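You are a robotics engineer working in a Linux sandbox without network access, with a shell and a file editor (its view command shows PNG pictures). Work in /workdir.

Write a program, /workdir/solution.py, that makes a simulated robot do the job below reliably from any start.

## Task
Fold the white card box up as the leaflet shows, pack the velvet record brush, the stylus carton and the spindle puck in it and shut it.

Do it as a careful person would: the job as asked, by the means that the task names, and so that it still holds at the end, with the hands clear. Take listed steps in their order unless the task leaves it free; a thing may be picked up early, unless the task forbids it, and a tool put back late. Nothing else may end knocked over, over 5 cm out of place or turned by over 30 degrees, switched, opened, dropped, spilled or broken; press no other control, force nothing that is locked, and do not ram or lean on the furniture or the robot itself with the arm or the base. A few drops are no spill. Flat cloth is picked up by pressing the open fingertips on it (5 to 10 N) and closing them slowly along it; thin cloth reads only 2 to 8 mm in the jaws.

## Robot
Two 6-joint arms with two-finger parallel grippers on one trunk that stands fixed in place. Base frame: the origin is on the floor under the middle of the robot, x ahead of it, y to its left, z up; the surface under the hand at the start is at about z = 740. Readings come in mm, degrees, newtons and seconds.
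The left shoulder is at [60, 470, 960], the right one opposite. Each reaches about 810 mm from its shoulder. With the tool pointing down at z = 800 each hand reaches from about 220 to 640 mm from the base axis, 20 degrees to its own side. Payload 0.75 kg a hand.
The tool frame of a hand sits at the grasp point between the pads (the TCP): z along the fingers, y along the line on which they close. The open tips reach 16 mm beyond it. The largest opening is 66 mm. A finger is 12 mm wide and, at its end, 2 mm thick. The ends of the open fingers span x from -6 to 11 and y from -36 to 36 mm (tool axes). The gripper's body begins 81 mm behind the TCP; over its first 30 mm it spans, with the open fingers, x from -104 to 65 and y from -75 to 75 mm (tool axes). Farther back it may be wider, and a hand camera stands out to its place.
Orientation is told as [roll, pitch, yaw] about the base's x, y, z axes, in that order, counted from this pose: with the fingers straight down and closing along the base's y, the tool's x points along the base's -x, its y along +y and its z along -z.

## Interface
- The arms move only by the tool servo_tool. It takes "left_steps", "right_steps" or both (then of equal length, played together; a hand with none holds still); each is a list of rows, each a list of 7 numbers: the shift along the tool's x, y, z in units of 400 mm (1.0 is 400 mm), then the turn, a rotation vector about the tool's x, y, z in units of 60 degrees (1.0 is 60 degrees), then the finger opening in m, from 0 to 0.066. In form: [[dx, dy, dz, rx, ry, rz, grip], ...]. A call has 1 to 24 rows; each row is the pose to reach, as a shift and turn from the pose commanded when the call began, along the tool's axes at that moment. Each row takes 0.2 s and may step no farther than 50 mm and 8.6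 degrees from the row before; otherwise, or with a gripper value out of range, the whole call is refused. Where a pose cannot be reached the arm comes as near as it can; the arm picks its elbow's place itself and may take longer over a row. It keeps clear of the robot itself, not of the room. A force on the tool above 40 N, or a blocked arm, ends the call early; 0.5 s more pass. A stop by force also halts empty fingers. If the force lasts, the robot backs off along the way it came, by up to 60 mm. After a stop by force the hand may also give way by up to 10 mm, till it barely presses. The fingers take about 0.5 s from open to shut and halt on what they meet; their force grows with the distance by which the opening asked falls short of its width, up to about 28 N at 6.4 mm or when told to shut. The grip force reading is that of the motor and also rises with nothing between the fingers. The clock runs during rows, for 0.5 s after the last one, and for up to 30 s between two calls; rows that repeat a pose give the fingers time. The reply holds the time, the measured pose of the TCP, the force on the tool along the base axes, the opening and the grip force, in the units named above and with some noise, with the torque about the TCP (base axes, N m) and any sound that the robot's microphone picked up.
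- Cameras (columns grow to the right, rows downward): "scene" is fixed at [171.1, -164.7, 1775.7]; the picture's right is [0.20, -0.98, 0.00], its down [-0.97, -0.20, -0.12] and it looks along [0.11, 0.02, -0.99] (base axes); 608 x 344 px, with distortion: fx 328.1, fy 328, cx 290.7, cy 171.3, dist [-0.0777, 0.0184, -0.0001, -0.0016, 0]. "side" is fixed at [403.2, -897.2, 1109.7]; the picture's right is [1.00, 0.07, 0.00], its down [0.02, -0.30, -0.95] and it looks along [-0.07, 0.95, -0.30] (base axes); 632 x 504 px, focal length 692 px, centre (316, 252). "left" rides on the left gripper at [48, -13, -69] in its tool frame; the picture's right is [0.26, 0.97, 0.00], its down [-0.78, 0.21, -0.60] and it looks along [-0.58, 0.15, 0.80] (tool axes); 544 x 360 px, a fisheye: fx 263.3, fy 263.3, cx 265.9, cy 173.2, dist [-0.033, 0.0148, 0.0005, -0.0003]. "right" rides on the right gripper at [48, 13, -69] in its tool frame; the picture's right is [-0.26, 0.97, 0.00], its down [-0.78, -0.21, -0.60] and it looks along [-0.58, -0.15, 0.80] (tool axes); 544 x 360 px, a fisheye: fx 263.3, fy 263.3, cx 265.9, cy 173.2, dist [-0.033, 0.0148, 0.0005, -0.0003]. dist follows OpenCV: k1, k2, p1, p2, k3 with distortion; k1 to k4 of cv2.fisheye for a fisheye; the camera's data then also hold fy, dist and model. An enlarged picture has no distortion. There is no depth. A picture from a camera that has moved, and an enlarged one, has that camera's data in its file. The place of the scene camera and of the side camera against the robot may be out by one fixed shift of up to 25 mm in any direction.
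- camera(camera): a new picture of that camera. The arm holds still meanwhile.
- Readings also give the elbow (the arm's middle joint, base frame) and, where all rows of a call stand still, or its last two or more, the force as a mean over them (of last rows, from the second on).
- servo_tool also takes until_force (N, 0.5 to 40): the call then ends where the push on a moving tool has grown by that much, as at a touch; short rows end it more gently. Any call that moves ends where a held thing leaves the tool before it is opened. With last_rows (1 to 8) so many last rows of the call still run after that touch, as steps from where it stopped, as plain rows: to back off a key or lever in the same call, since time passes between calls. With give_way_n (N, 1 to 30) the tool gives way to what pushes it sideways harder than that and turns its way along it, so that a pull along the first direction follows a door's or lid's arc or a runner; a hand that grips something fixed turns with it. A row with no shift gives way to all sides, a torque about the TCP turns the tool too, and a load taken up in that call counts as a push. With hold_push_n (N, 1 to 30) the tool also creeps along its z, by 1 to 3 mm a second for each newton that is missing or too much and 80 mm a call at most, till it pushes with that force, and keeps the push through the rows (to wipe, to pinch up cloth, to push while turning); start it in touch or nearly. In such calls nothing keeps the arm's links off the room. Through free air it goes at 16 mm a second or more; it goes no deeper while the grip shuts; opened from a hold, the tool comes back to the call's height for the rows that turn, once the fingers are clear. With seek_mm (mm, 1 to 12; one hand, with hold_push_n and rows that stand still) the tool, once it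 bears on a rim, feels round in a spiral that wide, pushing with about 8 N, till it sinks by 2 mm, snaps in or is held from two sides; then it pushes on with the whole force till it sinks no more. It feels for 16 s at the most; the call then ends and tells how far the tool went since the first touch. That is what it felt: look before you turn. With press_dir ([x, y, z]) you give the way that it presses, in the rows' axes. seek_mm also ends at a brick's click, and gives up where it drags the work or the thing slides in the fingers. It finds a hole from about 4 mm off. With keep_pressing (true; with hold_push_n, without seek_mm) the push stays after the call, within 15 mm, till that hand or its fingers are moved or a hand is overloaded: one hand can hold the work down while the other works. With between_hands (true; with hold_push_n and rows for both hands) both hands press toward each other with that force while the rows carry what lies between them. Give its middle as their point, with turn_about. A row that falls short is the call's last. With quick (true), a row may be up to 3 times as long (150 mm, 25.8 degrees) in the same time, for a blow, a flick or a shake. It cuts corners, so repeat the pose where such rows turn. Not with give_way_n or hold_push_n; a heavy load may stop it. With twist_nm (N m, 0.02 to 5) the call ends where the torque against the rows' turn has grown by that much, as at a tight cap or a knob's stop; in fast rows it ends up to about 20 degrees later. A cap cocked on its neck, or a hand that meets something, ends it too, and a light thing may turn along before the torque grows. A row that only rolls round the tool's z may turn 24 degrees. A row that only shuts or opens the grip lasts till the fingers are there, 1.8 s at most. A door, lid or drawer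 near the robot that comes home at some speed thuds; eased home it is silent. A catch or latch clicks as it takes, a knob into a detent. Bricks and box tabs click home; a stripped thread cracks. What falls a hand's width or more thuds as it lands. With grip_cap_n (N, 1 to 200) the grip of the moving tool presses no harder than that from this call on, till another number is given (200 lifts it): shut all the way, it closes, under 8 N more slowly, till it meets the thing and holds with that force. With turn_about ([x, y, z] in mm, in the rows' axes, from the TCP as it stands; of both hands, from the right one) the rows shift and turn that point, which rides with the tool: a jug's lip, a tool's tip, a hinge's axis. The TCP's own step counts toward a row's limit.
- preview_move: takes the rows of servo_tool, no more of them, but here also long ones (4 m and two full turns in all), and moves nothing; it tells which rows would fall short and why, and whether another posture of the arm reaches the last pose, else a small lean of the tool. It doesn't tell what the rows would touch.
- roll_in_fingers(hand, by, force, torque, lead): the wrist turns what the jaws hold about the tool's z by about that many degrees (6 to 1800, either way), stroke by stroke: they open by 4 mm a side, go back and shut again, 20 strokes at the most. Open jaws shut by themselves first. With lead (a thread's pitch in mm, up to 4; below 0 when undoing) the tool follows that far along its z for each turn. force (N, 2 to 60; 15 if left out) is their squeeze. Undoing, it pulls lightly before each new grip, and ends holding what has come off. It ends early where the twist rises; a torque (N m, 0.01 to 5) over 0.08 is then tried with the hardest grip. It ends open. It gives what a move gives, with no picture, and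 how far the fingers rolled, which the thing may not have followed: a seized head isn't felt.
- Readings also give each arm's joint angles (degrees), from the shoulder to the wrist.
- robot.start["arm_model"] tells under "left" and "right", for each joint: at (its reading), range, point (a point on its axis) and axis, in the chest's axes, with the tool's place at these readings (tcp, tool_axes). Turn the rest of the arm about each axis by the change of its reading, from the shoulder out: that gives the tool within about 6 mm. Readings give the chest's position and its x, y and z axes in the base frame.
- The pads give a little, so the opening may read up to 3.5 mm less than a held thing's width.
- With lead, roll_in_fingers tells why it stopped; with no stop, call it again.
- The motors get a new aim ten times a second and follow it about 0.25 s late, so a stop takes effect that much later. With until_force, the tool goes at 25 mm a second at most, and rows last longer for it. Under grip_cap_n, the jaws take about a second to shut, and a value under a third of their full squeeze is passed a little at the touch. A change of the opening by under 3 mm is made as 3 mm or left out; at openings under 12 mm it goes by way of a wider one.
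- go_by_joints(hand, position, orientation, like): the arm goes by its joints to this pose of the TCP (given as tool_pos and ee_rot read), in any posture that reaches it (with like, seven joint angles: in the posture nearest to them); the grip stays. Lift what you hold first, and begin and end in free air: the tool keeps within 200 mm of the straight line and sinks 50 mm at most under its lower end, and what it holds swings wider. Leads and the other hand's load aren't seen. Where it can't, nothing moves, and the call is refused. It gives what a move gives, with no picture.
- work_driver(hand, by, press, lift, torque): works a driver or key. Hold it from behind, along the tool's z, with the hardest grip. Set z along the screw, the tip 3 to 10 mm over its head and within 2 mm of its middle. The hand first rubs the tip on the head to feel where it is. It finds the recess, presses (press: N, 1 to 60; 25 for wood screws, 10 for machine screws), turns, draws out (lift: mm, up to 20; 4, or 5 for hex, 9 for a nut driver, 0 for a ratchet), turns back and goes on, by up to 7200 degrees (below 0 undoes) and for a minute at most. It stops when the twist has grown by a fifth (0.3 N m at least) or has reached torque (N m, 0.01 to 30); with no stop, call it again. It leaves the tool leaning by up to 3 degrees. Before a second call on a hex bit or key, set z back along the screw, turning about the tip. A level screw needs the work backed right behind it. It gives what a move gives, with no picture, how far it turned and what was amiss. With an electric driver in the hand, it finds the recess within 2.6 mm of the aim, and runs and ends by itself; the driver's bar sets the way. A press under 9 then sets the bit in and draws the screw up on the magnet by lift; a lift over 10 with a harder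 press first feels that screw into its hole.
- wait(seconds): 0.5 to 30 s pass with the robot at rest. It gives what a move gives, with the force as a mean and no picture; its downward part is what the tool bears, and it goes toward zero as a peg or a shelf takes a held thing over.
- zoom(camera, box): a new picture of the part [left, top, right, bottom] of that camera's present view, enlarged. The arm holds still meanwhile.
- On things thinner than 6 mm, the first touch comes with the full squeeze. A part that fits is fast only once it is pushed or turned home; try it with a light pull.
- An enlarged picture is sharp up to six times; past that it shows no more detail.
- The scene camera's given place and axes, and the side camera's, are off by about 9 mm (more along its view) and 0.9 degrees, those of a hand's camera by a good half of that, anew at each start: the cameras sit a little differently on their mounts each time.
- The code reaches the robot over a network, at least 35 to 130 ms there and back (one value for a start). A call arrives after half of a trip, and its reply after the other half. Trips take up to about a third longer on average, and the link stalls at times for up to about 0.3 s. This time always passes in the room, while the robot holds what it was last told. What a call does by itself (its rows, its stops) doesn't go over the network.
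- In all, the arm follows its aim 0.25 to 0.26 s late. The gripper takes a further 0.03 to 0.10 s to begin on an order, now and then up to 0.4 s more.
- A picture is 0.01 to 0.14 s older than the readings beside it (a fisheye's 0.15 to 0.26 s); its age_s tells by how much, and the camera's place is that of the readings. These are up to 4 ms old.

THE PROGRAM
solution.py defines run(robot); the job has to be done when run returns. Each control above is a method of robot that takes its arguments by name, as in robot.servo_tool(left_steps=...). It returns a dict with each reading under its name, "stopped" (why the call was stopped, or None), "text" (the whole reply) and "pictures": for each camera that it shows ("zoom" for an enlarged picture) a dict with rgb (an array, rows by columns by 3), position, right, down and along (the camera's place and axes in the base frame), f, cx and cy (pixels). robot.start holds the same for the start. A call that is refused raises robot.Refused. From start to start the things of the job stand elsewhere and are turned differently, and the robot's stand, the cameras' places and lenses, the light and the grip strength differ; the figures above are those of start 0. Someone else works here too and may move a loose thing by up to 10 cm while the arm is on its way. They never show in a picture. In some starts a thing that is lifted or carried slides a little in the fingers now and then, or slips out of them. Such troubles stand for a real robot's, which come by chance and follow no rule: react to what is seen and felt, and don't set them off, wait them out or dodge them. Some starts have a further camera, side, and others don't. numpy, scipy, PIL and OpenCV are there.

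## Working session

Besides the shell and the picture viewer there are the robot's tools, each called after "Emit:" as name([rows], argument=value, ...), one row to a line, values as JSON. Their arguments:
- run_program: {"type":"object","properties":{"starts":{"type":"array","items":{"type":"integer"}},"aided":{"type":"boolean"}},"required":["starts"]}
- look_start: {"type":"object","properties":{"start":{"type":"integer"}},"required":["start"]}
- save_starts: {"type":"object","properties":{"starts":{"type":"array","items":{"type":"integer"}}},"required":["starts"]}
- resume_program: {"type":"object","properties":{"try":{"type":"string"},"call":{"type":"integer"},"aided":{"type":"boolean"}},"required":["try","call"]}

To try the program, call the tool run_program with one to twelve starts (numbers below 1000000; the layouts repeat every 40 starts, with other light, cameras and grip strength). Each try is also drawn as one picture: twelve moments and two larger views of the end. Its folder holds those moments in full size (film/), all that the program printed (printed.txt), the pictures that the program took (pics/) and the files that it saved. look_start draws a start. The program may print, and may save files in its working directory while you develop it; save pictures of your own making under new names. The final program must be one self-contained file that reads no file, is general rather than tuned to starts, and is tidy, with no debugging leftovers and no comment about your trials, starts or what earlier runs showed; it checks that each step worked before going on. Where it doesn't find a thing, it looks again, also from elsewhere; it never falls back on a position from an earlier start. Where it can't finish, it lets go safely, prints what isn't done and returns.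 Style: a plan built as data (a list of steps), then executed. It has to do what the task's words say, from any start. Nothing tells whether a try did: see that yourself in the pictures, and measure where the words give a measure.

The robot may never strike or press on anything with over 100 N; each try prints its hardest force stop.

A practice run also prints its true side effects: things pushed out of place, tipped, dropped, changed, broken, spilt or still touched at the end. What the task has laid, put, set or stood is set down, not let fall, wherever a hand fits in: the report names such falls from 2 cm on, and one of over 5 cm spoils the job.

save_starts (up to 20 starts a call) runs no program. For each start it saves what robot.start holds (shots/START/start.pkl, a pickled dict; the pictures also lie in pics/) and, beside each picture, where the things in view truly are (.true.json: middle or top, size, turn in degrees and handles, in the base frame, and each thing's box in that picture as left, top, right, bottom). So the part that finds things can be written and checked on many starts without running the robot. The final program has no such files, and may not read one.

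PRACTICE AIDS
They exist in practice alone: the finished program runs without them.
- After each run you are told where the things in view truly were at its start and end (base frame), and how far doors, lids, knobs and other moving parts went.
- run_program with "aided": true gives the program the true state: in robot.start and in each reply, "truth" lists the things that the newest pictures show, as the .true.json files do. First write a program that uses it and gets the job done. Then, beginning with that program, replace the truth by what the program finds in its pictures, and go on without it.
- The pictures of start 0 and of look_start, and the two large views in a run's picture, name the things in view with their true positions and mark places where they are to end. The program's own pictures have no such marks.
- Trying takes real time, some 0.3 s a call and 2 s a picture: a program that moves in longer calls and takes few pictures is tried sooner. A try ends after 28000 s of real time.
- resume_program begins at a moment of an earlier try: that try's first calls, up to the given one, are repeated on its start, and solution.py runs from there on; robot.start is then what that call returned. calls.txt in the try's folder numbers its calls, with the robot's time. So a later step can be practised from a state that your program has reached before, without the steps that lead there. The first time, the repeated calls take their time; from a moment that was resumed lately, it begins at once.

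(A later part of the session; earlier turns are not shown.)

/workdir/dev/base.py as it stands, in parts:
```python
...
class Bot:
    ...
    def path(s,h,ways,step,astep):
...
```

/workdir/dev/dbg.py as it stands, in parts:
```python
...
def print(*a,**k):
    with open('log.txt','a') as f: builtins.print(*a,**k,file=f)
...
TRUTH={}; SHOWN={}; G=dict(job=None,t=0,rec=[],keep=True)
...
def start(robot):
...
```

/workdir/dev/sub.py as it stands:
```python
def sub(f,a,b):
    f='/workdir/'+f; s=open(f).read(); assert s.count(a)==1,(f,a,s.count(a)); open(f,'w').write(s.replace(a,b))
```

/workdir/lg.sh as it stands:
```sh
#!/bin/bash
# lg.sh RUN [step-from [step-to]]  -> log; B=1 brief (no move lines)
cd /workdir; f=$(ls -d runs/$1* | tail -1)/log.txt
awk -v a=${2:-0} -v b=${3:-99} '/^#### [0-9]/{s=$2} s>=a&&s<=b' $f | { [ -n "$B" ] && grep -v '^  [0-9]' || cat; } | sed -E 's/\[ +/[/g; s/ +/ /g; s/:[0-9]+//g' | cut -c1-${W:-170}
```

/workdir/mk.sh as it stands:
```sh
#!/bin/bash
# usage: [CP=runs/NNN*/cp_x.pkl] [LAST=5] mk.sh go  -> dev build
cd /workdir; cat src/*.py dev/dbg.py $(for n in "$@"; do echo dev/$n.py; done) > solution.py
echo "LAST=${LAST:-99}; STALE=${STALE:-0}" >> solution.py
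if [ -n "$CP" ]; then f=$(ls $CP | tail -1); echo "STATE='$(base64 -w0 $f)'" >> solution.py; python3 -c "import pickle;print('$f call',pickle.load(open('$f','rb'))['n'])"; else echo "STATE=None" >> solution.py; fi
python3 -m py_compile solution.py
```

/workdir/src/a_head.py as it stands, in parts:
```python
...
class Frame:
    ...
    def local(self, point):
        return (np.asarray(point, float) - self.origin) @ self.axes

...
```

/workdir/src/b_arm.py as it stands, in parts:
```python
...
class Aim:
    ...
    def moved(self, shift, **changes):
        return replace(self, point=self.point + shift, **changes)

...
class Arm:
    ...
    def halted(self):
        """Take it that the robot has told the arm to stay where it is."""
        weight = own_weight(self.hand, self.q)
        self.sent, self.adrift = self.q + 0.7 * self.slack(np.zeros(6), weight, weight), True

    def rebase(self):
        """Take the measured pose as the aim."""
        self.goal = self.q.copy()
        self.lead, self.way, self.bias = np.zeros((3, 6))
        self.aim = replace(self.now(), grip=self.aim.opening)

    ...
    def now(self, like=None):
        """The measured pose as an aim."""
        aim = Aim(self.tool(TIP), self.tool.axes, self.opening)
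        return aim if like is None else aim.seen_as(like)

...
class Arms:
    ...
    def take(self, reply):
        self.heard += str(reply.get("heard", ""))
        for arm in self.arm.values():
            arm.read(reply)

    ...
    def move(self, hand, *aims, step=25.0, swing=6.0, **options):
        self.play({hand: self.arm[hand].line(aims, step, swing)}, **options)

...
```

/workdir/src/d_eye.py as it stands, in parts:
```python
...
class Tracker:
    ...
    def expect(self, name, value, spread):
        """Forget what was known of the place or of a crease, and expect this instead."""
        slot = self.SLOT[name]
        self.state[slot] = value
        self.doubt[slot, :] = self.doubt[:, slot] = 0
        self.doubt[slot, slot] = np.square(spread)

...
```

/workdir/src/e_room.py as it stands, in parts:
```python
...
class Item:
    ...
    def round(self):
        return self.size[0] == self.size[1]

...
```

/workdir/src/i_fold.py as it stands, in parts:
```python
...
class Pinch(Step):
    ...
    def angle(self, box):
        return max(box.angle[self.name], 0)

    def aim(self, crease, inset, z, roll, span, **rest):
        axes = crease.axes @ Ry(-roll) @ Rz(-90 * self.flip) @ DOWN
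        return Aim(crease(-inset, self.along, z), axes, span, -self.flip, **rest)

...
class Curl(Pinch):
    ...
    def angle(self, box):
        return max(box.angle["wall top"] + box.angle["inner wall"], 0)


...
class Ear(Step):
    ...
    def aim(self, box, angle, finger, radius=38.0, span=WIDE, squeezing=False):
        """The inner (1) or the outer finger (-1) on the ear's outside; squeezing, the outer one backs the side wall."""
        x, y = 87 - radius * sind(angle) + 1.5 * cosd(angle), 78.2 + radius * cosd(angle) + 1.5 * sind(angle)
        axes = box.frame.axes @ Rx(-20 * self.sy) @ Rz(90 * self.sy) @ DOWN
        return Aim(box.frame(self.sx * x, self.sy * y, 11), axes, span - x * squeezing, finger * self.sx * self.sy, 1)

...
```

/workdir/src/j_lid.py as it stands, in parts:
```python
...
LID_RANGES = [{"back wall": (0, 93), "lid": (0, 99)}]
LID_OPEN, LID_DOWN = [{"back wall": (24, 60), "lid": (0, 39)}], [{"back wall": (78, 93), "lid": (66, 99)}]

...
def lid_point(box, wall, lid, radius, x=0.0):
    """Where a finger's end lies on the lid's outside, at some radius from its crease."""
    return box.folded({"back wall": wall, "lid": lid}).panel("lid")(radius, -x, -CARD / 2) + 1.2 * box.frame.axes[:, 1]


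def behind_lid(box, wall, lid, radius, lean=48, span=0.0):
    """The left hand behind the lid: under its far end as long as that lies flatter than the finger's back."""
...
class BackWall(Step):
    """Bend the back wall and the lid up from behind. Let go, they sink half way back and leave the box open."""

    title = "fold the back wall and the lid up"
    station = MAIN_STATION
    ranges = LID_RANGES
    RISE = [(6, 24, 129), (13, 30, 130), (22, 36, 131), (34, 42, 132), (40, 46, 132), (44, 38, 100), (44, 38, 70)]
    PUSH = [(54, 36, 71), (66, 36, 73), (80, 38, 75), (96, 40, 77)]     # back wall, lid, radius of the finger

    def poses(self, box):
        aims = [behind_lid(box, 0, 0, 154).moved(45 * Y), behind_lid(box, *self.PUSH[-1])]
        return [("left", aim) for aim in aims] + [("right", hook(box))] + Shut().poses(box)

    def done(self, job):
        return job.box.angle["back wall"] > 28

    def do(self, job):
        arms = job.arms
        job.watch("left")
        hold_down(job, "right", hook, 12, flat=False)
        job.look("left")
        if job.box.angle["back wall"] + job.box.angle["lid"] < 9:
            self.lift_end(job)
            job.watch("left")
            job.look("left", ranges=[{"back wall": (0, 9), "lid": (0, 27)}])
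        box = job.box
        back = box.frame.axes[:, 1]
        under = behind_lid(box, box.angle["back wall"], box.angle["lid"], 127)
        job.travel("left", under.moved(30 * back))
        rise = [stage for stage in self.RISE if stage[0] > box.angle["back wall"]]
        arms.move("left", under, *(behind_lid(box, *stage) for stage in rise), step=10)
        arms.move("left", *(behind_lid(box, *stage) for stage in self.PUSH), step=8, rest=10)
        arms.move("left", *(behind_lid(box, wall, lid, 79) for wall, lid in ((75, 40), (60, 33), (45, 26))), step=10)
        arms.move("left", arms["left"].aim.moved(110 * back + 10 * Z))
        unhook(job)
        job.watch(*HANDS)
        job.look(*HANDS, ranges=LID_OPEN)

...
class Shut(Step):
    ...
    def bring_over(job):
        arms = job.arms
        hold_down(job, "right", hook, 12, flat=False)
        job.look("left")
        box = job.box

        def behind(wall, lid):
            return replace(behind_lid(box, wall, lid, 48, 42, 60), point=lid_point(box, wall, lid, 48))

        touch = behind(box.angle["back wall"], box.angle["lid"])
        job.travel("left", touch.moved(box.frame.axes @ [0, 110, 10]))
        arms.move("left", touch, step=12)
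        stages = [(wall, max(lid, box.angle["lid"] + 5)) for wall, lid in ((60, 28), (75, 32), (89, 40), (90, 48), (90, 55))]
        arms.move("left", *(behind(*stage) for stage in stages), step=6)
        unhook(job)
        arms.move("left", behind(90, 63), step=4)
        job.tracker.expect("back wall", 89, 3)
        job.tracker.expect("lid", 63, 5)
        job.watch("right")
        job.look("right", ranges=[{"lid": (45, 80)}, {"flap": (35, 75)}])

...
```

View /workdir/runs/066_start7/pics/581_zoom.png

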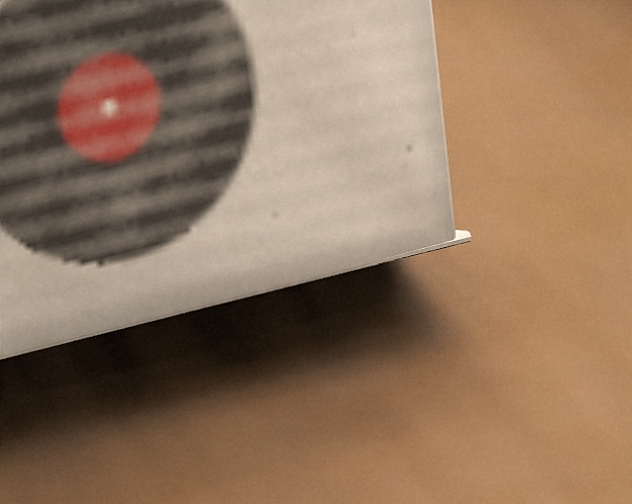

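View /workdir/runs/066_start7/pics/584_zoom.png

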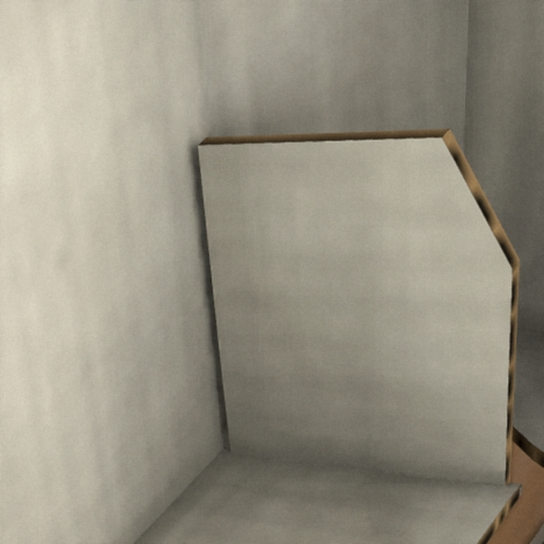

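```bash
cd /workdir && tail -12 runs/066_start7/calls.txt | cut -c1-150; cat > dev/x3.py <<'E'
def full(job,tag):
    for c in ('scene','right'): o=job.robot.camera(camera=c)
    piv=[t for t in o['truth'] if t['name'].endswith('box lid')]
    m=job.arms['left']; F=job.box.frame
    print(tag,job.robot.n,F.local(m.now(m.aim).point),'F',(F.axes.T@m.force).round(),{k:TRUTH[k] for k in('box','BW','LID','RBE','LBE','RS','LS','FW')},piv and piv[0]['pivot'])
def run(robot):
    job=start(robot); arms=job.arms; arms.take(robot.start); job.robot.n=STALE
    for m in job.arms.arm.values(): m.aim=m.now(); m.halted(); m.rebase()
    job.tracker.expect('place',(410.7,-5.8,-0.1),(.1,.1,.1))
    box=job.box; print(box.place)
    arms['left'].aim=replace(arms['left'].aim,span=0.0,grip=None)
    for st in [(28,55,140),(26,52,100),(24,54,70),(24,54,45),(24,54,20),(24,54,5),(30,50,5),(36,45,5),(42,40,5),(50,35,5),(60,30,5),(70,30,5),(80,30,5),(90,30,5)]:
        arms.move("left",behind_lid(box,*st),step=8); full(job,str(st))
E
STALE=526 CP='runs/063_start7/cp_14.pkl' ./mk.sh x3
```

```text
520 1102.7 s camera
521 1103.9 s servo_tool
522 1104.0 s camera
523 1104.1 s camera
524 1109.7 s wait
525 1109.7 s camera
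526 1109.8 s camera
527 1109.9 s camera
528 1110.0 s zoom
529 1110.1 s camera
530 1110.2 s zoom
531 1110.3 s zoom
runs/063_start7/cp_14.pkl call 464
```

Emit:
resume_program(try="066_start7", call=526, aided=true)

```text
start 7: the program ran to its end; ended at 1131 s after 42 calls; force stops 0; side effects: care box roll is still touched; care box lid is still touched; picture: runs/067_start7/film.png
truly, at the start (base frame, mm): white card box middle [316.0, 110.0, 741.0], turned 12.0 degrees; velvet record brush middle [561.0, -133.0, 750.0], turned -33.0 degrees; white card box inside top [315.0, 112.0, 743.0], turned 12.0 degrees; stylus carton middle [337.0, -185.0, 749.0], turned -73.0 degrees; spindle puck middle [408.0, -345.0, 748.0], turned -13.0 degrees; white card box right side middle [427.0, 133.0, 741.0], turned to -0.0 degrees (shut 90.0, open 0.0); white card box front wall middle [338.0, 4.0, 741.0], turned to -0.0 degrees (shut 90.0, open 0.0); white card box back wall middle [294.0, 216.0, 741.0], turned to -0.0 degrees (shut 90.0, open 0.0); white card box left side middle [205.0, 87.0, 741.0], turned to 0.0 degrees (shut 90.0, open 0.0); white card box wall top middle [344.0, -25.0, 741.0], turned to -0.0 degrees (shut 90.0, open 0.0); white card box right front ear middle [448.0, 28.0, 741.0], turned to -0.0 degrees (shut 90.0, open 0.0); white card box inner wall middle [350.0, -54.0, 741.0], turned to -0.0 degrees (shut 90.0, open 0.0); white card box right back ear middle [405.0, 238.0, 741.0], turned to 0.0 degrees (shut 90.0, open 0.0); white card box left front ear middle [227.0, -18.0, 741.0], turned to -0.0 degrees (shut 90.0, open 0.0); white card box left back ear middle [183.0, 193.0, 741.0], turned to 0.0 degrees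 (shut 90.0, open 0.0); white card box lid middle [273.0, 317.0, 741.0], turned to 0.0 degrees (shut 90.0, open 0.0)
truly, at the end (base frame, mm): white card box middle [404.0, -3.0, 741.0], turned 0.0 degrees; velvet record brush middle [563.0, -222.0, 750.0], turned 45.0 degrees; white card box inside top [404.0, -2.0, 743.0], turned 0.0 degrees; stylus carton middle [295.0, -265.0, 749.0], turned -90.0 degrees; spindle puck middle [408.0, -345.0, 748.0], turned -13.0 degrees; white card box wall top middle [405.0, -81.0, 795.0], turned to 80.9 degrees (shut 90.0, open 0.0); white card box front wall middle [405.0, -85.0, 768.0], turned to 90.4 degrees (shut 90.0, open 0.0); white card box inner wall middle [405.0, -78.0, 769.0], turned to 98.3 degrees (shut 90.0, open 0.0); white card box back wall middle [404.0, 79.0, 768.0], turned to 88.0 degrees (shut 90.0, open 0.0); white card box right back ear middle [461.0, 74.0, 768.0], turned to 93.2 degrees (shut 90.0, open 0.0); white card box left back ear middle [347.0, 73.0, 768.0], turned to 93.1 degrees (shut 90.0, open 0.0); white card box lid middle [404.0, 22.0, 844.0], turned to 51.6 degrees (shut 90.0, open 0.0); white card box lid flap middle [404.0, -57.0, 887.0], turned to 56.6 degrees (shut 90.0, open 0.0); white card box right lid wing middle [487.0, 6.0, 831.0], turned to 88.9 degrees (shut 90.0, open 0.0); white card box left lid wing middle [322.0, 6.0, 831.0], turned to 88.7 degrees (shut 90.0, open 0.0); white card box right side middle [491.0, -3.0, 768.0], turned to 90.1 degrees (shut 90.0, open 0.0)
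truly, parts that move: white card box right side turns from 90 (shut) to 0 (open) degrees: -0 at the start, -0 to 90.1 on the way, 90.1 at the end; white card box front wall turns from 90 (shut) to 0 (open) degrees: -0 at the start, -0 to 90.5 on the way, 90.4 at the end; white card box back wall turns from 90 (shut) to 0 (open) degrees: -0 at the start, -0 to 88 on the way, 88 at the end; white card box left side turns from 90 (shut) to 0 (open) degrees: 0 at the start, 0 to 89.8 on the way, 89.8 at the end; white card box wall top turns from 90 (shut) to 0 (open) degrees: -0 at the start, -0 to 80.9 on the way, 80.9 at the end; white card box right front ear turns from 90 (shut) to 0 (open) degrees: -0 at the start, -0 to -0 on the way, -0 at the end; white card box inner wall turns from 90 (shut) to 0 (open) degrees: -0 at the start, -0 to 99.2 on the way, 98.3 at the end; white card box right back ear turns from 90 (shut) to 0 (open) degrees: 0 at the start, 0 to 93.2 on the way, 93.2 at the end
```

```bash
cd /workdir && grep -v "^  [0-9]" runs/067_start7/log.txt | cut -c1-260
```

```text
[410.7  -5.8  -0.1]
(28, 55, 140) 529 [ -0.3 146.2 162. ] F [ 5. -3. -4.] {'box': (404, -3, 742, 0, 0), 'BW': 18.5, 'LID': 66.6, 'RBE': 93.2, 'LBE': 93.1, 'RS': 90.1, 'LS': 89.8, 'FW': 90.0} [404.0, 129.0, 758.0]
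(26, 52, 100) 532 [  0.6 149.9 118.8] F [ 1. -0.  3.] {'box': (404, -3, 741, 0, 0), 'BW': 17.8, 'LID': 63.4, 'RBE': 93.2, 'LBE': 93.1, 'RS': 90.1, 'LS': 89.8, 'FW': 90.0} [404.0, 129.0, 758.0]
(24, 54, 70) 535 [  0.2 145.7  87.7] F [-0.  2.  4.] {'box': (404, -3, 742, 0, 0), 'BW': 17.3, 'LID': 63.7, 'RBE': 93.2, 'LBE': 93.1, 'RS': 90.1, 'LS': 89.8, 'FW': 90.0} [404.0, 129.0, 757.0]
(24, 54, 45) 538 [ -0.2 141.1  62.8] F [-6.  4.  5.] {'box': (404, -3, 742, 0, 0), 'BW': 17.2, 'LID': 64.9, 'RBE': 93.2, 'LBE': 93.1, 'RS': 90.1, 'LS': 89.8, 'FW': 90.0} [404.0, 129.0, 757.0]
(24, 54, 20) 541 [ -0.6 137.1  38.5] F [-6.  6.  5.] {'box': (404, -3, 741, 0, 0), 'BW': 18.3, 'LID': 63.1, 'RBE': 93.2, 'LBE': 93.1, 'RS': 90.1, 'LS': 89.8, 'FW': 90.1} [404.0, 129.0, 758.0]
(24, 54, 5) 544 [  0.1 134.1  23.5] F [-7.  8.  5.] {'box': (404, -3, 741, 0, 0), 'BW': 19.6, 'LID': 62.0, 'RBE': 93.2, 'LBE': 93.1, 'RS': 90.1, 'LS': 89.8, 'FW': 90.1} [404.0, 129.0, 759.0]
(30, 50, 5) 547 [  0.1 132.5  26.3] F [ 1.  4. -6.] {'box': (404, -3, 742, 0, 0), 'BW': 24.3, 'LID': 57.5, 'RBE': 93.2, 'LBE': 93.1, 'RS': 90.1, 'LS': 89.8, 'FW': 90.2} [404.0, 127.0, 764.0]
(36, 45, 5) 550 [  0.1 130.9  29.6] F [-1.  5. -7.] {'box': (404, -3, 742, 0, 0), 'BW': 27.4, 'LID': 54.3, 'RBE': 93.2, 'LBE': 93.1, 'RS': 90.1, 'LS': 89.8, 'FW': 90.5} [404.0, 125.0, 767.0]
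(42, 40, 5) 553 [  0.2 127.3  33.9] F [-1.  6. -6.] {'box': (404, -3, 742, 0, 0), 'BW': 34.0, 'LID': 52.6, 'RBE': 93.2, 'LBE': 93.1, 'RS': 90.1, 'LS': 89.8, 'FW': 90.3} [404.0, 122.0, 771.0]
(50, 35, 5) 556 [  0.3 121.1  40.7] F [-1.  6. -4.] {'box': (404, -3, 742, 0, 0), 'BW': 43.7, 'LID': 52.5, 'RBE': 93.2, 'LBE': 93.1, 'RS': 90.1, 'LS': 89.8, 'FW': 90.3} [404.0, 117.0, 778.0]
(60, 30, 5) 559 [  1.4 111.8  48.3] F [ 0.  6. -4.] {'box': (404, -3, 741, 0, 0), 'BW': 55.4, 'LID': 51.6, 'RBE': 93.2, 'LBE': 93.1, 'RS': 90.1, 'LS': 89.8, 'FW': 90.3} [404.0, 108.0, 785.0]
(70, 30, 5) 562 [  1.6 102.5  52.8] F [-0.  4. -5.] {'box': (404, -3, 742, 0, 0), 'BW': 66.5, 'LID': 51.6, 'RBE': 93.2, 'LBE': 93.1, 'RS': 90.1, 'LS': 89.8, 'FW': 90.3} [404.0, 100.0, 790.0]
(80, 30, 5) 565 [ 1.8 91.8 57.2] F [-6.  8.  6.] {'box': (404, -3, 741, 0, 0), 'BW': 77.3, 'LID': 51.6, 'RBE': 93.2, 'LBE': 93.1, 'RS': 90.1, 'LS': 89.8, 'FW': 90.4} [404.0, 90.0, 793.0]
(90, 30, 5) 568 [ 1.8 81.2 58.1] F [-5.  7.  6.] {'box': (404, -3, 741, 0, 0), 'BW': 88.0, 'LID': 51.6, 'RBE': 93.2, 'LBE': 93.1, 'RS': 90.1, 'LS': 89.8, 'FW': 90.4} [404.0, 80.0, 794.0]
```

```bash
cd /workdir
python3 - <<'E'
import sys; sys.path.insert(0,'dev')
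from sub import sub
f='src/j_lid.py'
sub(f,'''    RISE = [(6, 24, 129), (13, 30, 130), (22, 36, 131), (34, 42, 132), (40, 46, 132), (44, 38, 100), (44, 38, 70)]
    PUSH = [(54, 36, 71), (66, 36, 73), (80, 38, 75), (96, 40, 77)]     # back wall, lid, radius of the finger
''','''    RISE = [(6, 24, 129), (13, 32, 130), (20, 42, 132), (26, 52, 135), (24, 54, 70), (18, 58, 8)]   # wall, lid, radius
    PUSH = [(wall, max(68 - wall, 0), -6) for wall in (15, 28, 42, 55, 68, 82, 96)]
''')
sub(f,'''        rise = [stage for stage in self.RISE if stage[0] > box.angle["back wall"]]
        arms.move("left", under, *(behind_lid(box, *stage) for stage in rise), step=10)
        arms.move("left", *(behind_lid(box, *stage) for stage in self.PUSH), step=8, rest=10)
        arms.move("left", *(behind_lid(box, wall, lid, 79) for wall, lid in ((75, 40), (60, 33), (45, 26))), step=10)
        arms.move("left", arms["left"].aim.moved(110 * back + 10 * Z))
''','''        rise = [stage for stage in self.RISE if sum(stage[:2]) > min(box.angle["back wall"] + box.angle["lid"], 75)]
        arms.move("left", under, *(behind_lid(box, *stage) for stage in rise), step=12)
        push = [behind_lid(box, *stage) for stage in self.PUSH]
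        arms.move("left", *push, step=6, rest=10)
        arms.move("left", *push[:1:-1], push[2].moved(110 * back + 10 * Z), step=12)
''')
sub(f,'"lid": (0, 39)}], [{"back wall": (78','"lid": (6, 57)}], [{"back wall": (78')
sub(f,'''        def behind(wall, lid):
            return replace(behind_lid(box, wall, lid, 48, 42, 60), point=lid_point(box, wall, lid, 48))

        touch = behind(box.angle["back wall"], box.angle["lid"])''','''        def behind(wall, lid, radius=48):
            return replace(behind_lid(box, wall, lid, radius, 42, 60), point=lid_point(box, wall, lid, radius))

        touch = behind(box.angle["back wall"], box.angle["lid"], 30)''')
sub(f,'''        stages = [(wall, max(lid, box.angle["lid"] + 5)) for wall, lid in ((60, 28), (75, 32), (89, 40), (90, 48), (90, 55))]
''','''        stages = [(wall, max(lid, box.angle["lid"] + 5), radius)
                  for wall, lid, radius in ((60, 28, 31), (75, 32, 33), (89, 40, 36), (90, 48, 43), (90, 55, 48))]
''')
E
CP='runs/063_start7/cp_14.pkl' ./mk.sh go split
```

```text
runs/063_start7/cp_14.pkl call 464
```

Emit:
resume_program(try="063_start7", call=464, aided=true)

```text
start 7: the program ran to its end; ended at 1399 s after 214 calls; force stops 0; side effects: none; picture: runs/068_start7/film.png
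truly, at the start (base frame, mm): white card box middle [316.0, 110.0, 741.0], turned 12.0 degrees; velvet record brush middle [561.0, -133.0, 750.0], turned -33.0 degrees; white card box inside top [315.0, 112.0, 743.0], turned 12.0 degrees; stylus carton middle [337.0, -185.0, 749.0], turned -73.0 degrees; spindle puck middle [408.0, -345.0, 748.0], turned -13.0 degrees; white card box right side middle [427.0, 133.0, 741.0], turned to -0.0 degrees (shut 90.0, open 0.0); white card box front wall middle [338.0, 4.0, 741.0], turned to -0.0 degrees (shut 90.0, open 0.0); white card box back wall middle [294.0, 216.0, 741.0], turned to -0.0 degrees (shut 90.0, open 0.0); white card box left side middle [205.0, 87.0, 741.0], turned to 0.0 degrees (shut 90.0, open 0.0); white card box wall top middle [344.0, -25.0, 741.0], turned to -0.0 degrees (shut 90.0, open 0.0); white card box right front ear middle [448.0, 28.0, 741.0], turned to -0.0 degrees (shut 90.0, open 0.0); white card box inner wall middle [350.0, -54.0, 741.0], turned to -0.0 degrees (shut 90.0, open 0.0); white card box right back ear middle [405.0, 238.0, 741.0], turned to 0.0 degrees (shut 90.0, open 0.0); white card box left front ear middle [227.0, -18.0, 741.0], turned to -0.0 degrees (shut 90.0, open 0.0); white card box left back ear middle [183.0, 193.0, 741.0], turned to 0.0 degrees (shut 90.0, open 0.0); white card box lid middle [273.0, 317.0, 741.0], turned to 0.0 degrees (shut 90.0, open 0.0)
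truly, at the end (base frame, mm): white card box middle [406.0, -11.0, 741.0], turned -1.0 degrees; velvet record brush middle [403.0, 2.0, 753.0], turned 178.0 degrees; white card box inside top [406.0, -9.0, 743.0], turned -1.0 degrees; stylus carton middle [372.0, -40.0, 752.0], turned -92.0 degrees; spindle puck middle [432.0, -40.0, 751.0], turned 76.0 degrees; white card box wall top middle [404.0, -89.0, 795.0], turned to 82.3 degrees (shut 90.0, open 0.0); white card box front wall middle [404.0, -92.0, 768.0], turned to 89.5 degrees (shut 90.0, open 0.0); white card box inner wall middle [404.0, -85.0, 769.0], turned to 96.8 degrees (shut 90.0, open 0.0); white card box lid flap middle [404.0, -81.0, 773.0], turned to 87.5 degrees (shut 90.0, open 0.0); patching spool middle [346.0, -790.0, 767.0], turned -90.0 degrees; white card box left back ear middle [350.0, 69.0, 768.0], turned to 89.5 degrees (shut 90.0, open 0.0); white card box back wall middle [407.0, 72.0, 768.0], turned to 87.6 degrees (shut 90.0, open 0.0)
truly, parts that move: white card box right side turns from 90 (shut) to 0 (open) degrees: -0 at the start, -0 to 90.1 on the way, 90.1 at the end; white card box front wall turns from 90 (shut) to 0 (open) degrees: -0 at the start, -0 to 90.5 on the way, 89.5 at the end; white card box back wall turns from 90 (shut) to 0 (open) degrees: -0 at the start, -1.2 to 90.6 on the way, 87.6 at the end; white card box left side turns from 90 (shut) to 0 (open) degrees: 0 at the start, 0 to 89.8 on the way, 89.8 at the end; white card box wall top turns from 90 (shut) to 0 (open) degrees: -0 at the start, -0 to 82.3 on the way, 82.3 at the end; white card box right front ear turns from 90 (shut) to 0 (open) degrees: -0 at the start, -0 to 89.6 on the way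, 89.6 at the end; white card box inner wall turns from 90 (shut) to 0 (open) degrees: -0 at the start, -0 to 99.2 on the way, 96.8 at the end; white card box right back ear turns from 90 (shut) to 0 (open) degrees: 0 at the start, 0 to 93.2 on the way, 89.5 at the end
```

```bash
cd /workdir && W=170 ./lg.sh 068_start7 497 545; W=170 ./lg.sh 068_start7 615 680
```

```text
(no output)
```

```bash
cd /workdir && cat lg.sh; W=170 ./lg.sh 068_start7 | sed -n '28,80p'; echo ...; W=170 ./lg.sh 068_start7 | sed -n '/#### 19/,$p'
```

```text
#!/bin/bash
# lg.sh RUN [step-from [step-to]]  -> log; B=1 brief (no move lines)
cd /workdir; f=$(ls -d runs/$1* | tail -1)/log.txt
awk -v a=${2:-0} -v b=${3:-99} '/^#### [0-9]/{s=$2} s>=a&&s<=b' $f | { [ -n "$B" ] && grep -v '^  [0-9]' || cat; } | sed -E 's/\[ +/[/g; s/ +/ /g; s/:[0-9]+//g' | cut -c1-${W:-170}
 495 travel<do l [-0.1 307.6 9.1] e [-0.1 1.8 -0.2] F [-5 0 5] o0.0/25.3 
 496 do l [-0.5 276.8 9. ] e [-0.5 1. -0.3] F [-6 1 5] o0.0/25.0 
 497 do l [1.3 267.8 37.9] e [1.3 1.5 -1.6] F [7 0 -7] o0.0/25.1 LID=18.8 BW=2.6
 498 do l [-0.7 256.2 67.1] e [-0.7 2.5 -2.4] F [0 1 -6] o0.0/24.7 LID=25.3 BW=6.1
 499 do l [-0.6 236.3 96.5] e [-0.6 1.2 -2.6] F [-1 2 -7] o0.0/24.4 LID=33.1 BW=10.3
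 500 do l [-0.5 214.4 118. ] e [-0.5 1.8 -2.4] F [-1 2 -5] o0.0/25.1 LID=40.7 BW=13.2
 501 do l [-0.3 190.9 137. ] e [-0.3 2.6 -3.1] F [0 2 -6] o0.0/24.5 box=(403,-7,744,0,1) LID=48.8 BW=14.2 FW=90.5 IW=98.3
 502 do l [-0.6 162.3 153.8] e [-0.6 2.4 -2.7] F [1 2 -6] o0.0/25.1 LID=54.7 BW=20.0 WT=81.0
 503 do l [0.6 155.2 123.8] e [0.6 1.6 -0. ] F [2 2 4] o0.0/24.7 LID=59.1 BW=17.7 FW=89.6
 504 do l [1. 149.8 90.8] e [1. 2.6 -0.5] F [-1 3 4] o0.0/25.2 LID=61.7 BW=15.0
 505 do l [1.3 144.5 57.9] e [1.3 2.6 -0.4] F [-6 5 5] o0.0/25.0 box=(403,-7,742,0,0) LID=62.9 BW=13.4
 506 do l [0. 136.7 24.2] e [0. 0.1 -1.1] F [-6 4 5] o0.0/25.4 LID=69.4 BW=11.7
 507 do l [0.4 134.5 8. ] e [0.4 1.3 -1. ] F [-6 4 5] o0.0/24.9 
 508 do l [-0.2 130. 19.5] e [-0.2 3.7 -4.3] F [0 4 -7] o0.0/25.1 LID=62.4 BW=18.8 FW=90.5
 509 do l [0.5 123.7 29.8] e [0.5 6.8 -5. ] F [-1 8 -6] o0.0/25.0 LID=47.8 BW=33.8
 510 do l [1.8 105.6 41.2] e [1.8 3.8 -3.3] F [0 4 -5] o0.0/24.4 LID=34.1 BW=58.1 IW=97.3
 511 do l [1.9 89.7 46.1] e [1.9 4.6 -2. ] F [-6 8 4] o0.0/24.7 BW=78.2 WT=81.9
 512 do l [1.7 82.7 46. ] e [1.7 3.4 -2.4] F [-6 7 3] o0.0/24.9 BW=87.8
 513 do l [0.6 102.5 42.3] e [0.6 0.7 -2.2] F [7 -5 -8] o0.0/24.6 BW=62.6 FW=89.5
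 514 do l [0. 131.9 30.4] e [0. -0.5 -1.5] F [7 -5 -8] o0.0/24.3 BW=41.1
 515 do l [0.5 164.3 34. ] e [0.5 -1. -0.9] F [7 -3 -7] o0.0/24.2 
 516 do l [1. 198.2 38. ] e [1. -0.1 0.2] F [6 -3 -7] o0.0/25.3 
 517 do l [0.5 232. 40.7] e [0.5 0.7 -0.1] F [5 -2 -6] o0.0/24.8 
!! stopped stopped in row 4 (right hand): the held thing left the tool; the commanded pose is now the measured one
 519 let_go<unhook r [1.9 -128.7 76.6] e [1.9 -1. 1.2] F [8 4 -6] o12.9/0.1 box=(405,-6,741,-1,0) BW=39.9
 520 travel<watch l [-1.7 311.2 245.2] e [0.8 1.3 0.2] F [2 1 -6] o65.9/0.1 
 521 travel<watch r [3.6 -270.2 151.2] e [1.4 -0.2 1.2] F [1 1 -5] o65.9/0.0 
* 523 look<do l+r ok 268/300 at [411.7 -8.3 -1.3] d[6.7 -2.3 -0.3] WT=80(+2~0.2) IW=100(-3~0.2) BW=40(+0~1.1) LID=34(-0~1.3)
#### 16 pack the velvet record brush call 523 t=1132.7
 525 travel<watch l [-8.9 309.6 244.4] e [-0.3 -0.3 -0.6] F [-7 3 -2] o65.9/0.1 
 527 travel<watch r [4.4 -269.8 149. ] e [-0. 0.2 -1. ] F [-8 -5 0] o65.9/0.0 
* 529 look<do l+r ok 273/300 at [411.5 -8.3 -1.2] d[6.5 -2.3 -0.2] WT=80(+2~0.2) IW=100(-3~0.2)
> grip velvet record brush 0 0 0 [569.7 -225.3 44.2] -> [411.7 1.7 178.8] 0.0s
 530 travel<hover r [155.5 -219.4 84.6] e [-0.4 1.3 -0.4] F [-16 -9 0] o65.9/0.0 
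+ 531 pick_up<move_item r brush (array([569.7, -225.8, 45. ]), np.float64(0.0), array([6.7, -3.8, 0. ]))
 532 travel<pick_up r [160.4 -212.7 24.7] e [-2.5 1.4 -2.3] F [-7 -4 3] o50.0/0.0 
 533 settle<pick_up r [163.3 -213.5 27. ] e [0.4 0.6 -0. ] F [18 8 -4] o50.0/0.0 
 534 pick_up<move_item r [163. -215. 11.4] e [0.1 -1. 0.9] F [0 1 3] o50.0/0.0 
 535 pick_up<move_item r [163.1 -215.2 5.1] e [0.2 -1.2 0.1] F [-3 -1 3] o50.0/0.1 
 536 pick_up<move_item r [162.1 -215.8 2.6] e [-0.8 -1.8 -2.4] F [-9 -5 3] o29.2/8.8 
 537 move_item<do r [148.4 -196.3 19. ] e [-0.3 -1.7 1. ] F [17 9 -5] o29.2/8.4 brush=(550,-202,767,56,0)
 538 move_item<do r [129.3 -164.5 19.1] e [1.8 0.9 1.1] F [15 10 -5] o29.2/8.8 brush=(531,-169,766,74,1)
 539 move_item<do r [114.4 -144.4 48.8] e [1.1 1.4 -0.1] F [-1 -1 -6] o29.2/8.6 brush=(516,-149,797,85,1)
 540 move_item<do r [99.6 -127.1 70.6] e [0.4 -0.7 -0.3] F [1 1 -6] o29.2/7.9 brush=(501,-132,818,97,0)
 541 move_item<do r [79.1 -97.6 72.2] e [1.2 -0.5 1.3] F [-12 -11 0] o29.2/9.4 brush=(481,-102,820,114,1)
 542 move_item<do r [57.7 -67.1 71.1] e [1.1 0.8 0.2] F [-12 -12 0] o29.2/8.5 brush=(460,-71,819,132,1)
 543 move_item<do r [35.9 -38.2 70.9] e [0.5 0.5 0. ] F [-11 -14 0] o29.2/8.9 brush=(438,-42,819,149,1)
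 544 move_item<do r [15.1 -8.7 71.8] e [0.9 0.8 0.9] F [-12 -16 0] o29.2/8.8 brush=(418,-13,820,167,1)
 545 move_item<do r [0.9 10.9 71.7] e [0.9 0.9 0.8] F [-12 -18 -1] o29.2/8.5 brush=(404,6,820,179,0)
* 546 move_item<do l ok 137/159 at [411.6 -8.6 -1.1] d[6.6 -2.6 -0.1] WT=80(+2~0.2) IW=100(-3~0.2)
 547 set_down<move_item r [0.2 11.5 31.3] e [0.3 1.2 1.6] F [2 3 3] o29.2/8.4 brush=(403,7,779,179,1)
 548 set_down<move_item r [0.3 11.8 16.8] e [0.4 1.6 0.8] F [2 4 3] o29.2/8.4 brush=(403,7,765,179,1)
 549 set_down<move_item r [-0.3 10.8 7.1] e [-0.2 0.5 0.1] F [2 3 3] o29.2/8.8 brush=(402,6,755,179,1)
...
#### 19 shut the lid call 611 t=1272.3
 613 travel<watch r [3.8 -271. 149.5] e [-0.3 -1. -0.5] F [4 2 -4] o65.9/0.2 
* 615 look<do l+r ok 275/293 at [411.7 -8.6 -1.2] d[6.7 -2.6 -0.2] WT=80(+2~0.2) IW=100(-3~0.2)
 616 travel<hover r [-0.7 -80.8 118.9] e [-0.7 -0.1 -1.1] F [1 0 4] o65.9/0.0 
* 618 look<approach r+l ok 250/328 at [412.5 -8.1 -1.2] d[7.5 -2.1 -0.2] WT=80(+2~0.2) IW=100(-3~0.2)
 619 travel<press r [-0.8 -76.5 61.2] e [-0.8 -0.5 -1.1] F [-5 -4 4] o14.1/0.0 
 620 press<hold_down r [-0.5 -75.2 55.8] e [-0.5 0.8 -0.5] F [1 2 6] o14.4/2.3 
 621 press<hold_down r [-0.6 -75.2 55.6] e [-0.6 0.8 -0.7] F [5 5 8] o15.2/3.7 
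* 622 look<bring_over l ok 134/163 at [411.8 -8.6 -1.2] d[6.8 -2.6 -0.2] WT=80(+2~0.2) IW=100(-3~0.2)
 623 travel<bring_over l [-1.3 244.1 72.2] e [-1.3 0.6 -1.3] F [3 0 2] o59.9/0.0 
 624 bring_over<do l [-1.4 211.4 70. ] e [-1.4 0.8 -0.5] F [-6 2 4] o59.9/0.0 
 625 bring_over<do l [-1.1 177.6 67. ] e [-1.1 0.1 -0.5] F [-7 3 4] o59.9/0.1 
 626 bring_over<do l [-0.5 145.1 64.6] e [-0.5 0.5 0.1] F [-6 4 4] o59.9/0.0 
 627 bring_over<do l [-0.4 133.5 62.7] e [-0.4 -0. -0.7] F [-7 6 3] o59.9/0.2 
 628 bring_over<do l [-0.2 120.3 69.1] e [-0.2 0.8 -1.8] F [-1 2 -6] o59.6/0.0 BW=50.1
 629 bring_over<do l [-0.6 107.5 77.4] e [-0.6 1.9 -0.8] F [-1 3 -5] o59.6/0.1 LID=36.9 BW=59.1
 630 bring_over<do l [-0.5 91.1 81.3] e [-0.5 1.6 -0.7] F [-7 6 3] o59.6/0.1 LID=42.1 BW=68.5
 631 bring_over<do l [0. 75.1 83.2] e [0. 1.9 -0.1] F [-7 7 3] o59.6/0.2 LID=43.9 BW=78.1
 632 bring_over<do l [0.1 59.4 82.7] e [0.1 2.4 -1.2] F [-7 7 3] o59.6/0.1 LID=48.2 BW=85.8
 633 bring_over<do l [0.5 46.3 83.5] e [0.5 2. 0.2] F [-7 8 3] o59.6/0.1 LID=50.4 BW=90.5
!! stopped stopped in row 4 (right hand): the held thing left the tool; the commanded pose is now the measured one
 635 let_go<unhook r [2.8 -129. 77.4] e [2.6 0.6 1.8] F [8 5 -6] o14.1/0.1 LID=51.9
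 636 bring_over<do l [0.6 41. 79.5] e [0.6 0.3 1.9] F [-6 6 4] o59.9/0.5 carton=(371,-37,752,-91,0) LID=58.2
 637 travel<watch r [4.6 -269.4 150.9] e [0.7 0.6 0.9] F [1 0 -6] o65.9/0.0 box=(405,-8,741,-1,0) brush=(402,4,753,179,0) puck=(432,-37,752,76,0)
* 638 look<bring_over r ok 140/178 at [411. -10.7 -1.5] d[6. -2.7 -0.5] WT=80(+2~0.2) IW=100(-3~0.2) BW=88(+2~2.2) LID=61(-2~2.4) FL=58(-2~1.2)
 639 tuck<do l [2. 40.1 75.2] e [0.8 1.2 0.7] F [-8 8 3] o57.0/0.0 LID=63.5
 640 tuck<do l [2.3 38.1 74.4] e [0.9 0.5 0.9] F [-8 7 4] o57.0/0.1 box=(405,-10,741,-1,0) brush=(403,2,753,178,0) carton=(372,-39,752,-91,0) puck=(432,-39,751,76,0) LID=
* 641 look<tuck r ok 132/157 at [412.9 -13. -1.6] d[7.9 -3. -0.6] WT=80(+2~0.2) IW=100(-3~0.2) LID=66(-1~1.4) LW=92(-3~1.8)
 643 travel<tuck r [0.2 -111.4 107.5] e [0.2 -0.6 0. ] F [2 0 4] o0.0/24.0 
 644 tuck<do r [-0.7 -98.9 105.2] e [-0.7 -0.6 0.2] F [-7 -6 2] o0.0/24.6 
 645 tuck<do r [0.1 -87.3 102.9] e [0.1 -1.5 0.4] F [-6 -5 2] o0.0/24.2 
 646 tuck<do l [-0.3 36.6 72.6] e [-1.6 -1.3 -1.6] F [-7 6 3] o57.0/0.0 FL=66.2 LID=69.7 BW=89.6
 646 tuck<do r [0.4 -83.7 90.5] e [0.4 0. -0.5] F [-7 -6 2] o0.0/25.0 
 647 tuck<do l [-1. 35.7 72.9] e [-2.4 -2.2 -1.3] F [0 3 4] o57.0/1.2 puck=(432,-41,751,76,0) FL=81.8
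 647 tuck<do r [-0.6 -77.3 85.9] e [-0.6 0.3 -0.3] F [-7 -9 2] o0.0/23.8 
 648 tuck<do l [-1. 35.8 72.8] e [-2.3 -2.2 -1.4] F [2 3 4] o57.0/1.0 FL=99.4 LID=70.8
 648 tuck<do r [-1.3 -69.7 83.9] e [-1.3 0.6 0.6] F [-8 -9 4] o0.0/24.1 
 649 tuck<do l [-1. 37.1 71.2] e [-2.3 -0.5 -2.2] F [-6 9 4] o57.0/0.3 FL=110.0 LID=74.8 BW=86.5
 649 tuck<do r [-1.1 -64. 79.3] e [-1.1 0.5 -0.4] F [-5 -10 4] o0.0/24.0 
 650 tuck<do l [-0.8 35.9 69. ] e [-2.1 -0.4 -1.3] F [-7 9 4] o57.0/0.1 LID=78.2 RBE=90.4 LBE=90.3
 650 tuck<do r [-1.2 -64.8 70.7] e [-1.2 2.2 1.2] F [2 -1 4] o0.0/24.0 
 651 tuck<do l [-1. 34.8 66.2] e [-2.3 -0.7 -1.2] F [-8 9 3] o57.0/1.0 FL=106.7 LID=81.1
 651 tuck<do r [-1. -67.3 61.8] e [-1. 2.4 1.3] F [2 -2 4] o0.0/24.6 
 652 tuck<do l [-0.2 35.2 65.1] e [-1.5 0. -1. ] F [-8 7 4] o57.0/0.3 FL=92.8 LID=82.2 RBE=89.4
 652 tuck<do r [-0.8 -83.2 62.5] e [-0.8 0.5 0.1] F [7 6 -6] o0.0/24.2 
 653 tuck<do r [0.1 -113.1 92.5] e [0.1 0.7 0.1] F [8 6 -6] o0.0/23.6 
 654 tuck<do l [-0.1 34.2 61.4] e [-1.5 -0.3 -1.4] F [-8 6 4] o57.0/0.0 FL=91.6 LID=86.0
 655 tuck<do l [-0.2 34.2 60.8] e [-1.6 0. -0.3] F [-6 7 5] o57.0/0.8 
 656 tuck<do l [1. 35.8 63.5] e [-0.4 0.1 -2.1] F [0 -1 -6] o57.0/0.1 
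 657 tuck<do l [3.3 35.7 69.9] e [1.9 -0.5 2.8] F [7 -6 -4] o57.0/0.0 
 658 tuck<do l [1.7 47.9 95. ] e [0.4 -1.1 2.1] F [9 -8 -4] o57.0/0.0 
 659 tuck<do l [2.2 61.4 120.9] e [0.8 -0.6 2.4] F [8 -8 -4] o57.0/0.1 
 660 tuck<do l [1.1 65.8 129.8] e [-0.2 -0.4 2.7] F [8 -7 -4] o57.0/0.0 
 662 travel<watch l [-13.3 311. 246. ] e [-1.8 1.2 1. ] F [10 -6 1] o65.9/0.0 
 663 travel<watch r [5.6 -270.1 149.1] e [0.9 -0.1 -0.9] F [1 1 -5] o65.9/0.0 
* 665 look<do l+r ok 401/415 at [412.9 -14.1 -1.7] d[6.9 -3.1 -0.7] RBE=95(-5~3.2) LBE=94(-4~3.5) WT=80(+2~0.2) IW=100(-3~0.2) BW=85(+2~1.1) LID=88(-2~0.9) LW=92(-3~2.3) 
 667 travel<press r [0.7 -78.3 63. ] e [0.7 -0.3 0.7] F [0 -1 4] o20.4/0.0 FL=89.4 LID=89.8 BW=87.4
 668 press<do r [0.5 -78.5 56.4] e [0.5 -0.5 0.1] F [7 8 15] o20.7/1.1 FL=87.5 LID=92.2
 669 press<do r [0.5 -78.8 56.5] e [0.5 -0.8 0.2] F [2 2 14] o20.7/0.4 
 670 let_go<do r [0.1 -79. 80.5] e [-0.4 -0.3 -1. ] F [-1 -1 -6] o20.4/0.1 
 672 travel<watch r [5.7 -270. 150. ] e [0.5 -0. 0. ] F [11 6 -1] o65.5/0.1 
* 674 look<do l+r ok 356/419 at [411.8 -13.5 -1.9] d[5.8 -2.5 -0.9] RBE=95(-5~3.5) LBE=94(-4~3.8) WT=80(+2~0.2) IW=100(-3~0.2) BW=90(-2~1.3) LID=88(+4~1.1) LW=92(-4~2.8) 
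 675 travel<go_home l [-96.5 441.9 251. ] e [-0.1 1.4 1. ] F [8 -2 2] o65.9/0.1 
 676 travel<go_home r [-68.4 -420. 249.4] e [-0.4 -1. -0.6] F [7 2 0] o65.5/0.1 
#### ALL DONE {'box': (406, -11, 741, -1, 0), 'brush': (403, 2, 753, 178, 0), 'carton': (372, -40, 752, -92, 0), 'puck': (432, -40, 751, 76, 0), 'FL': 87.5, 'LID': 92.2, 
```

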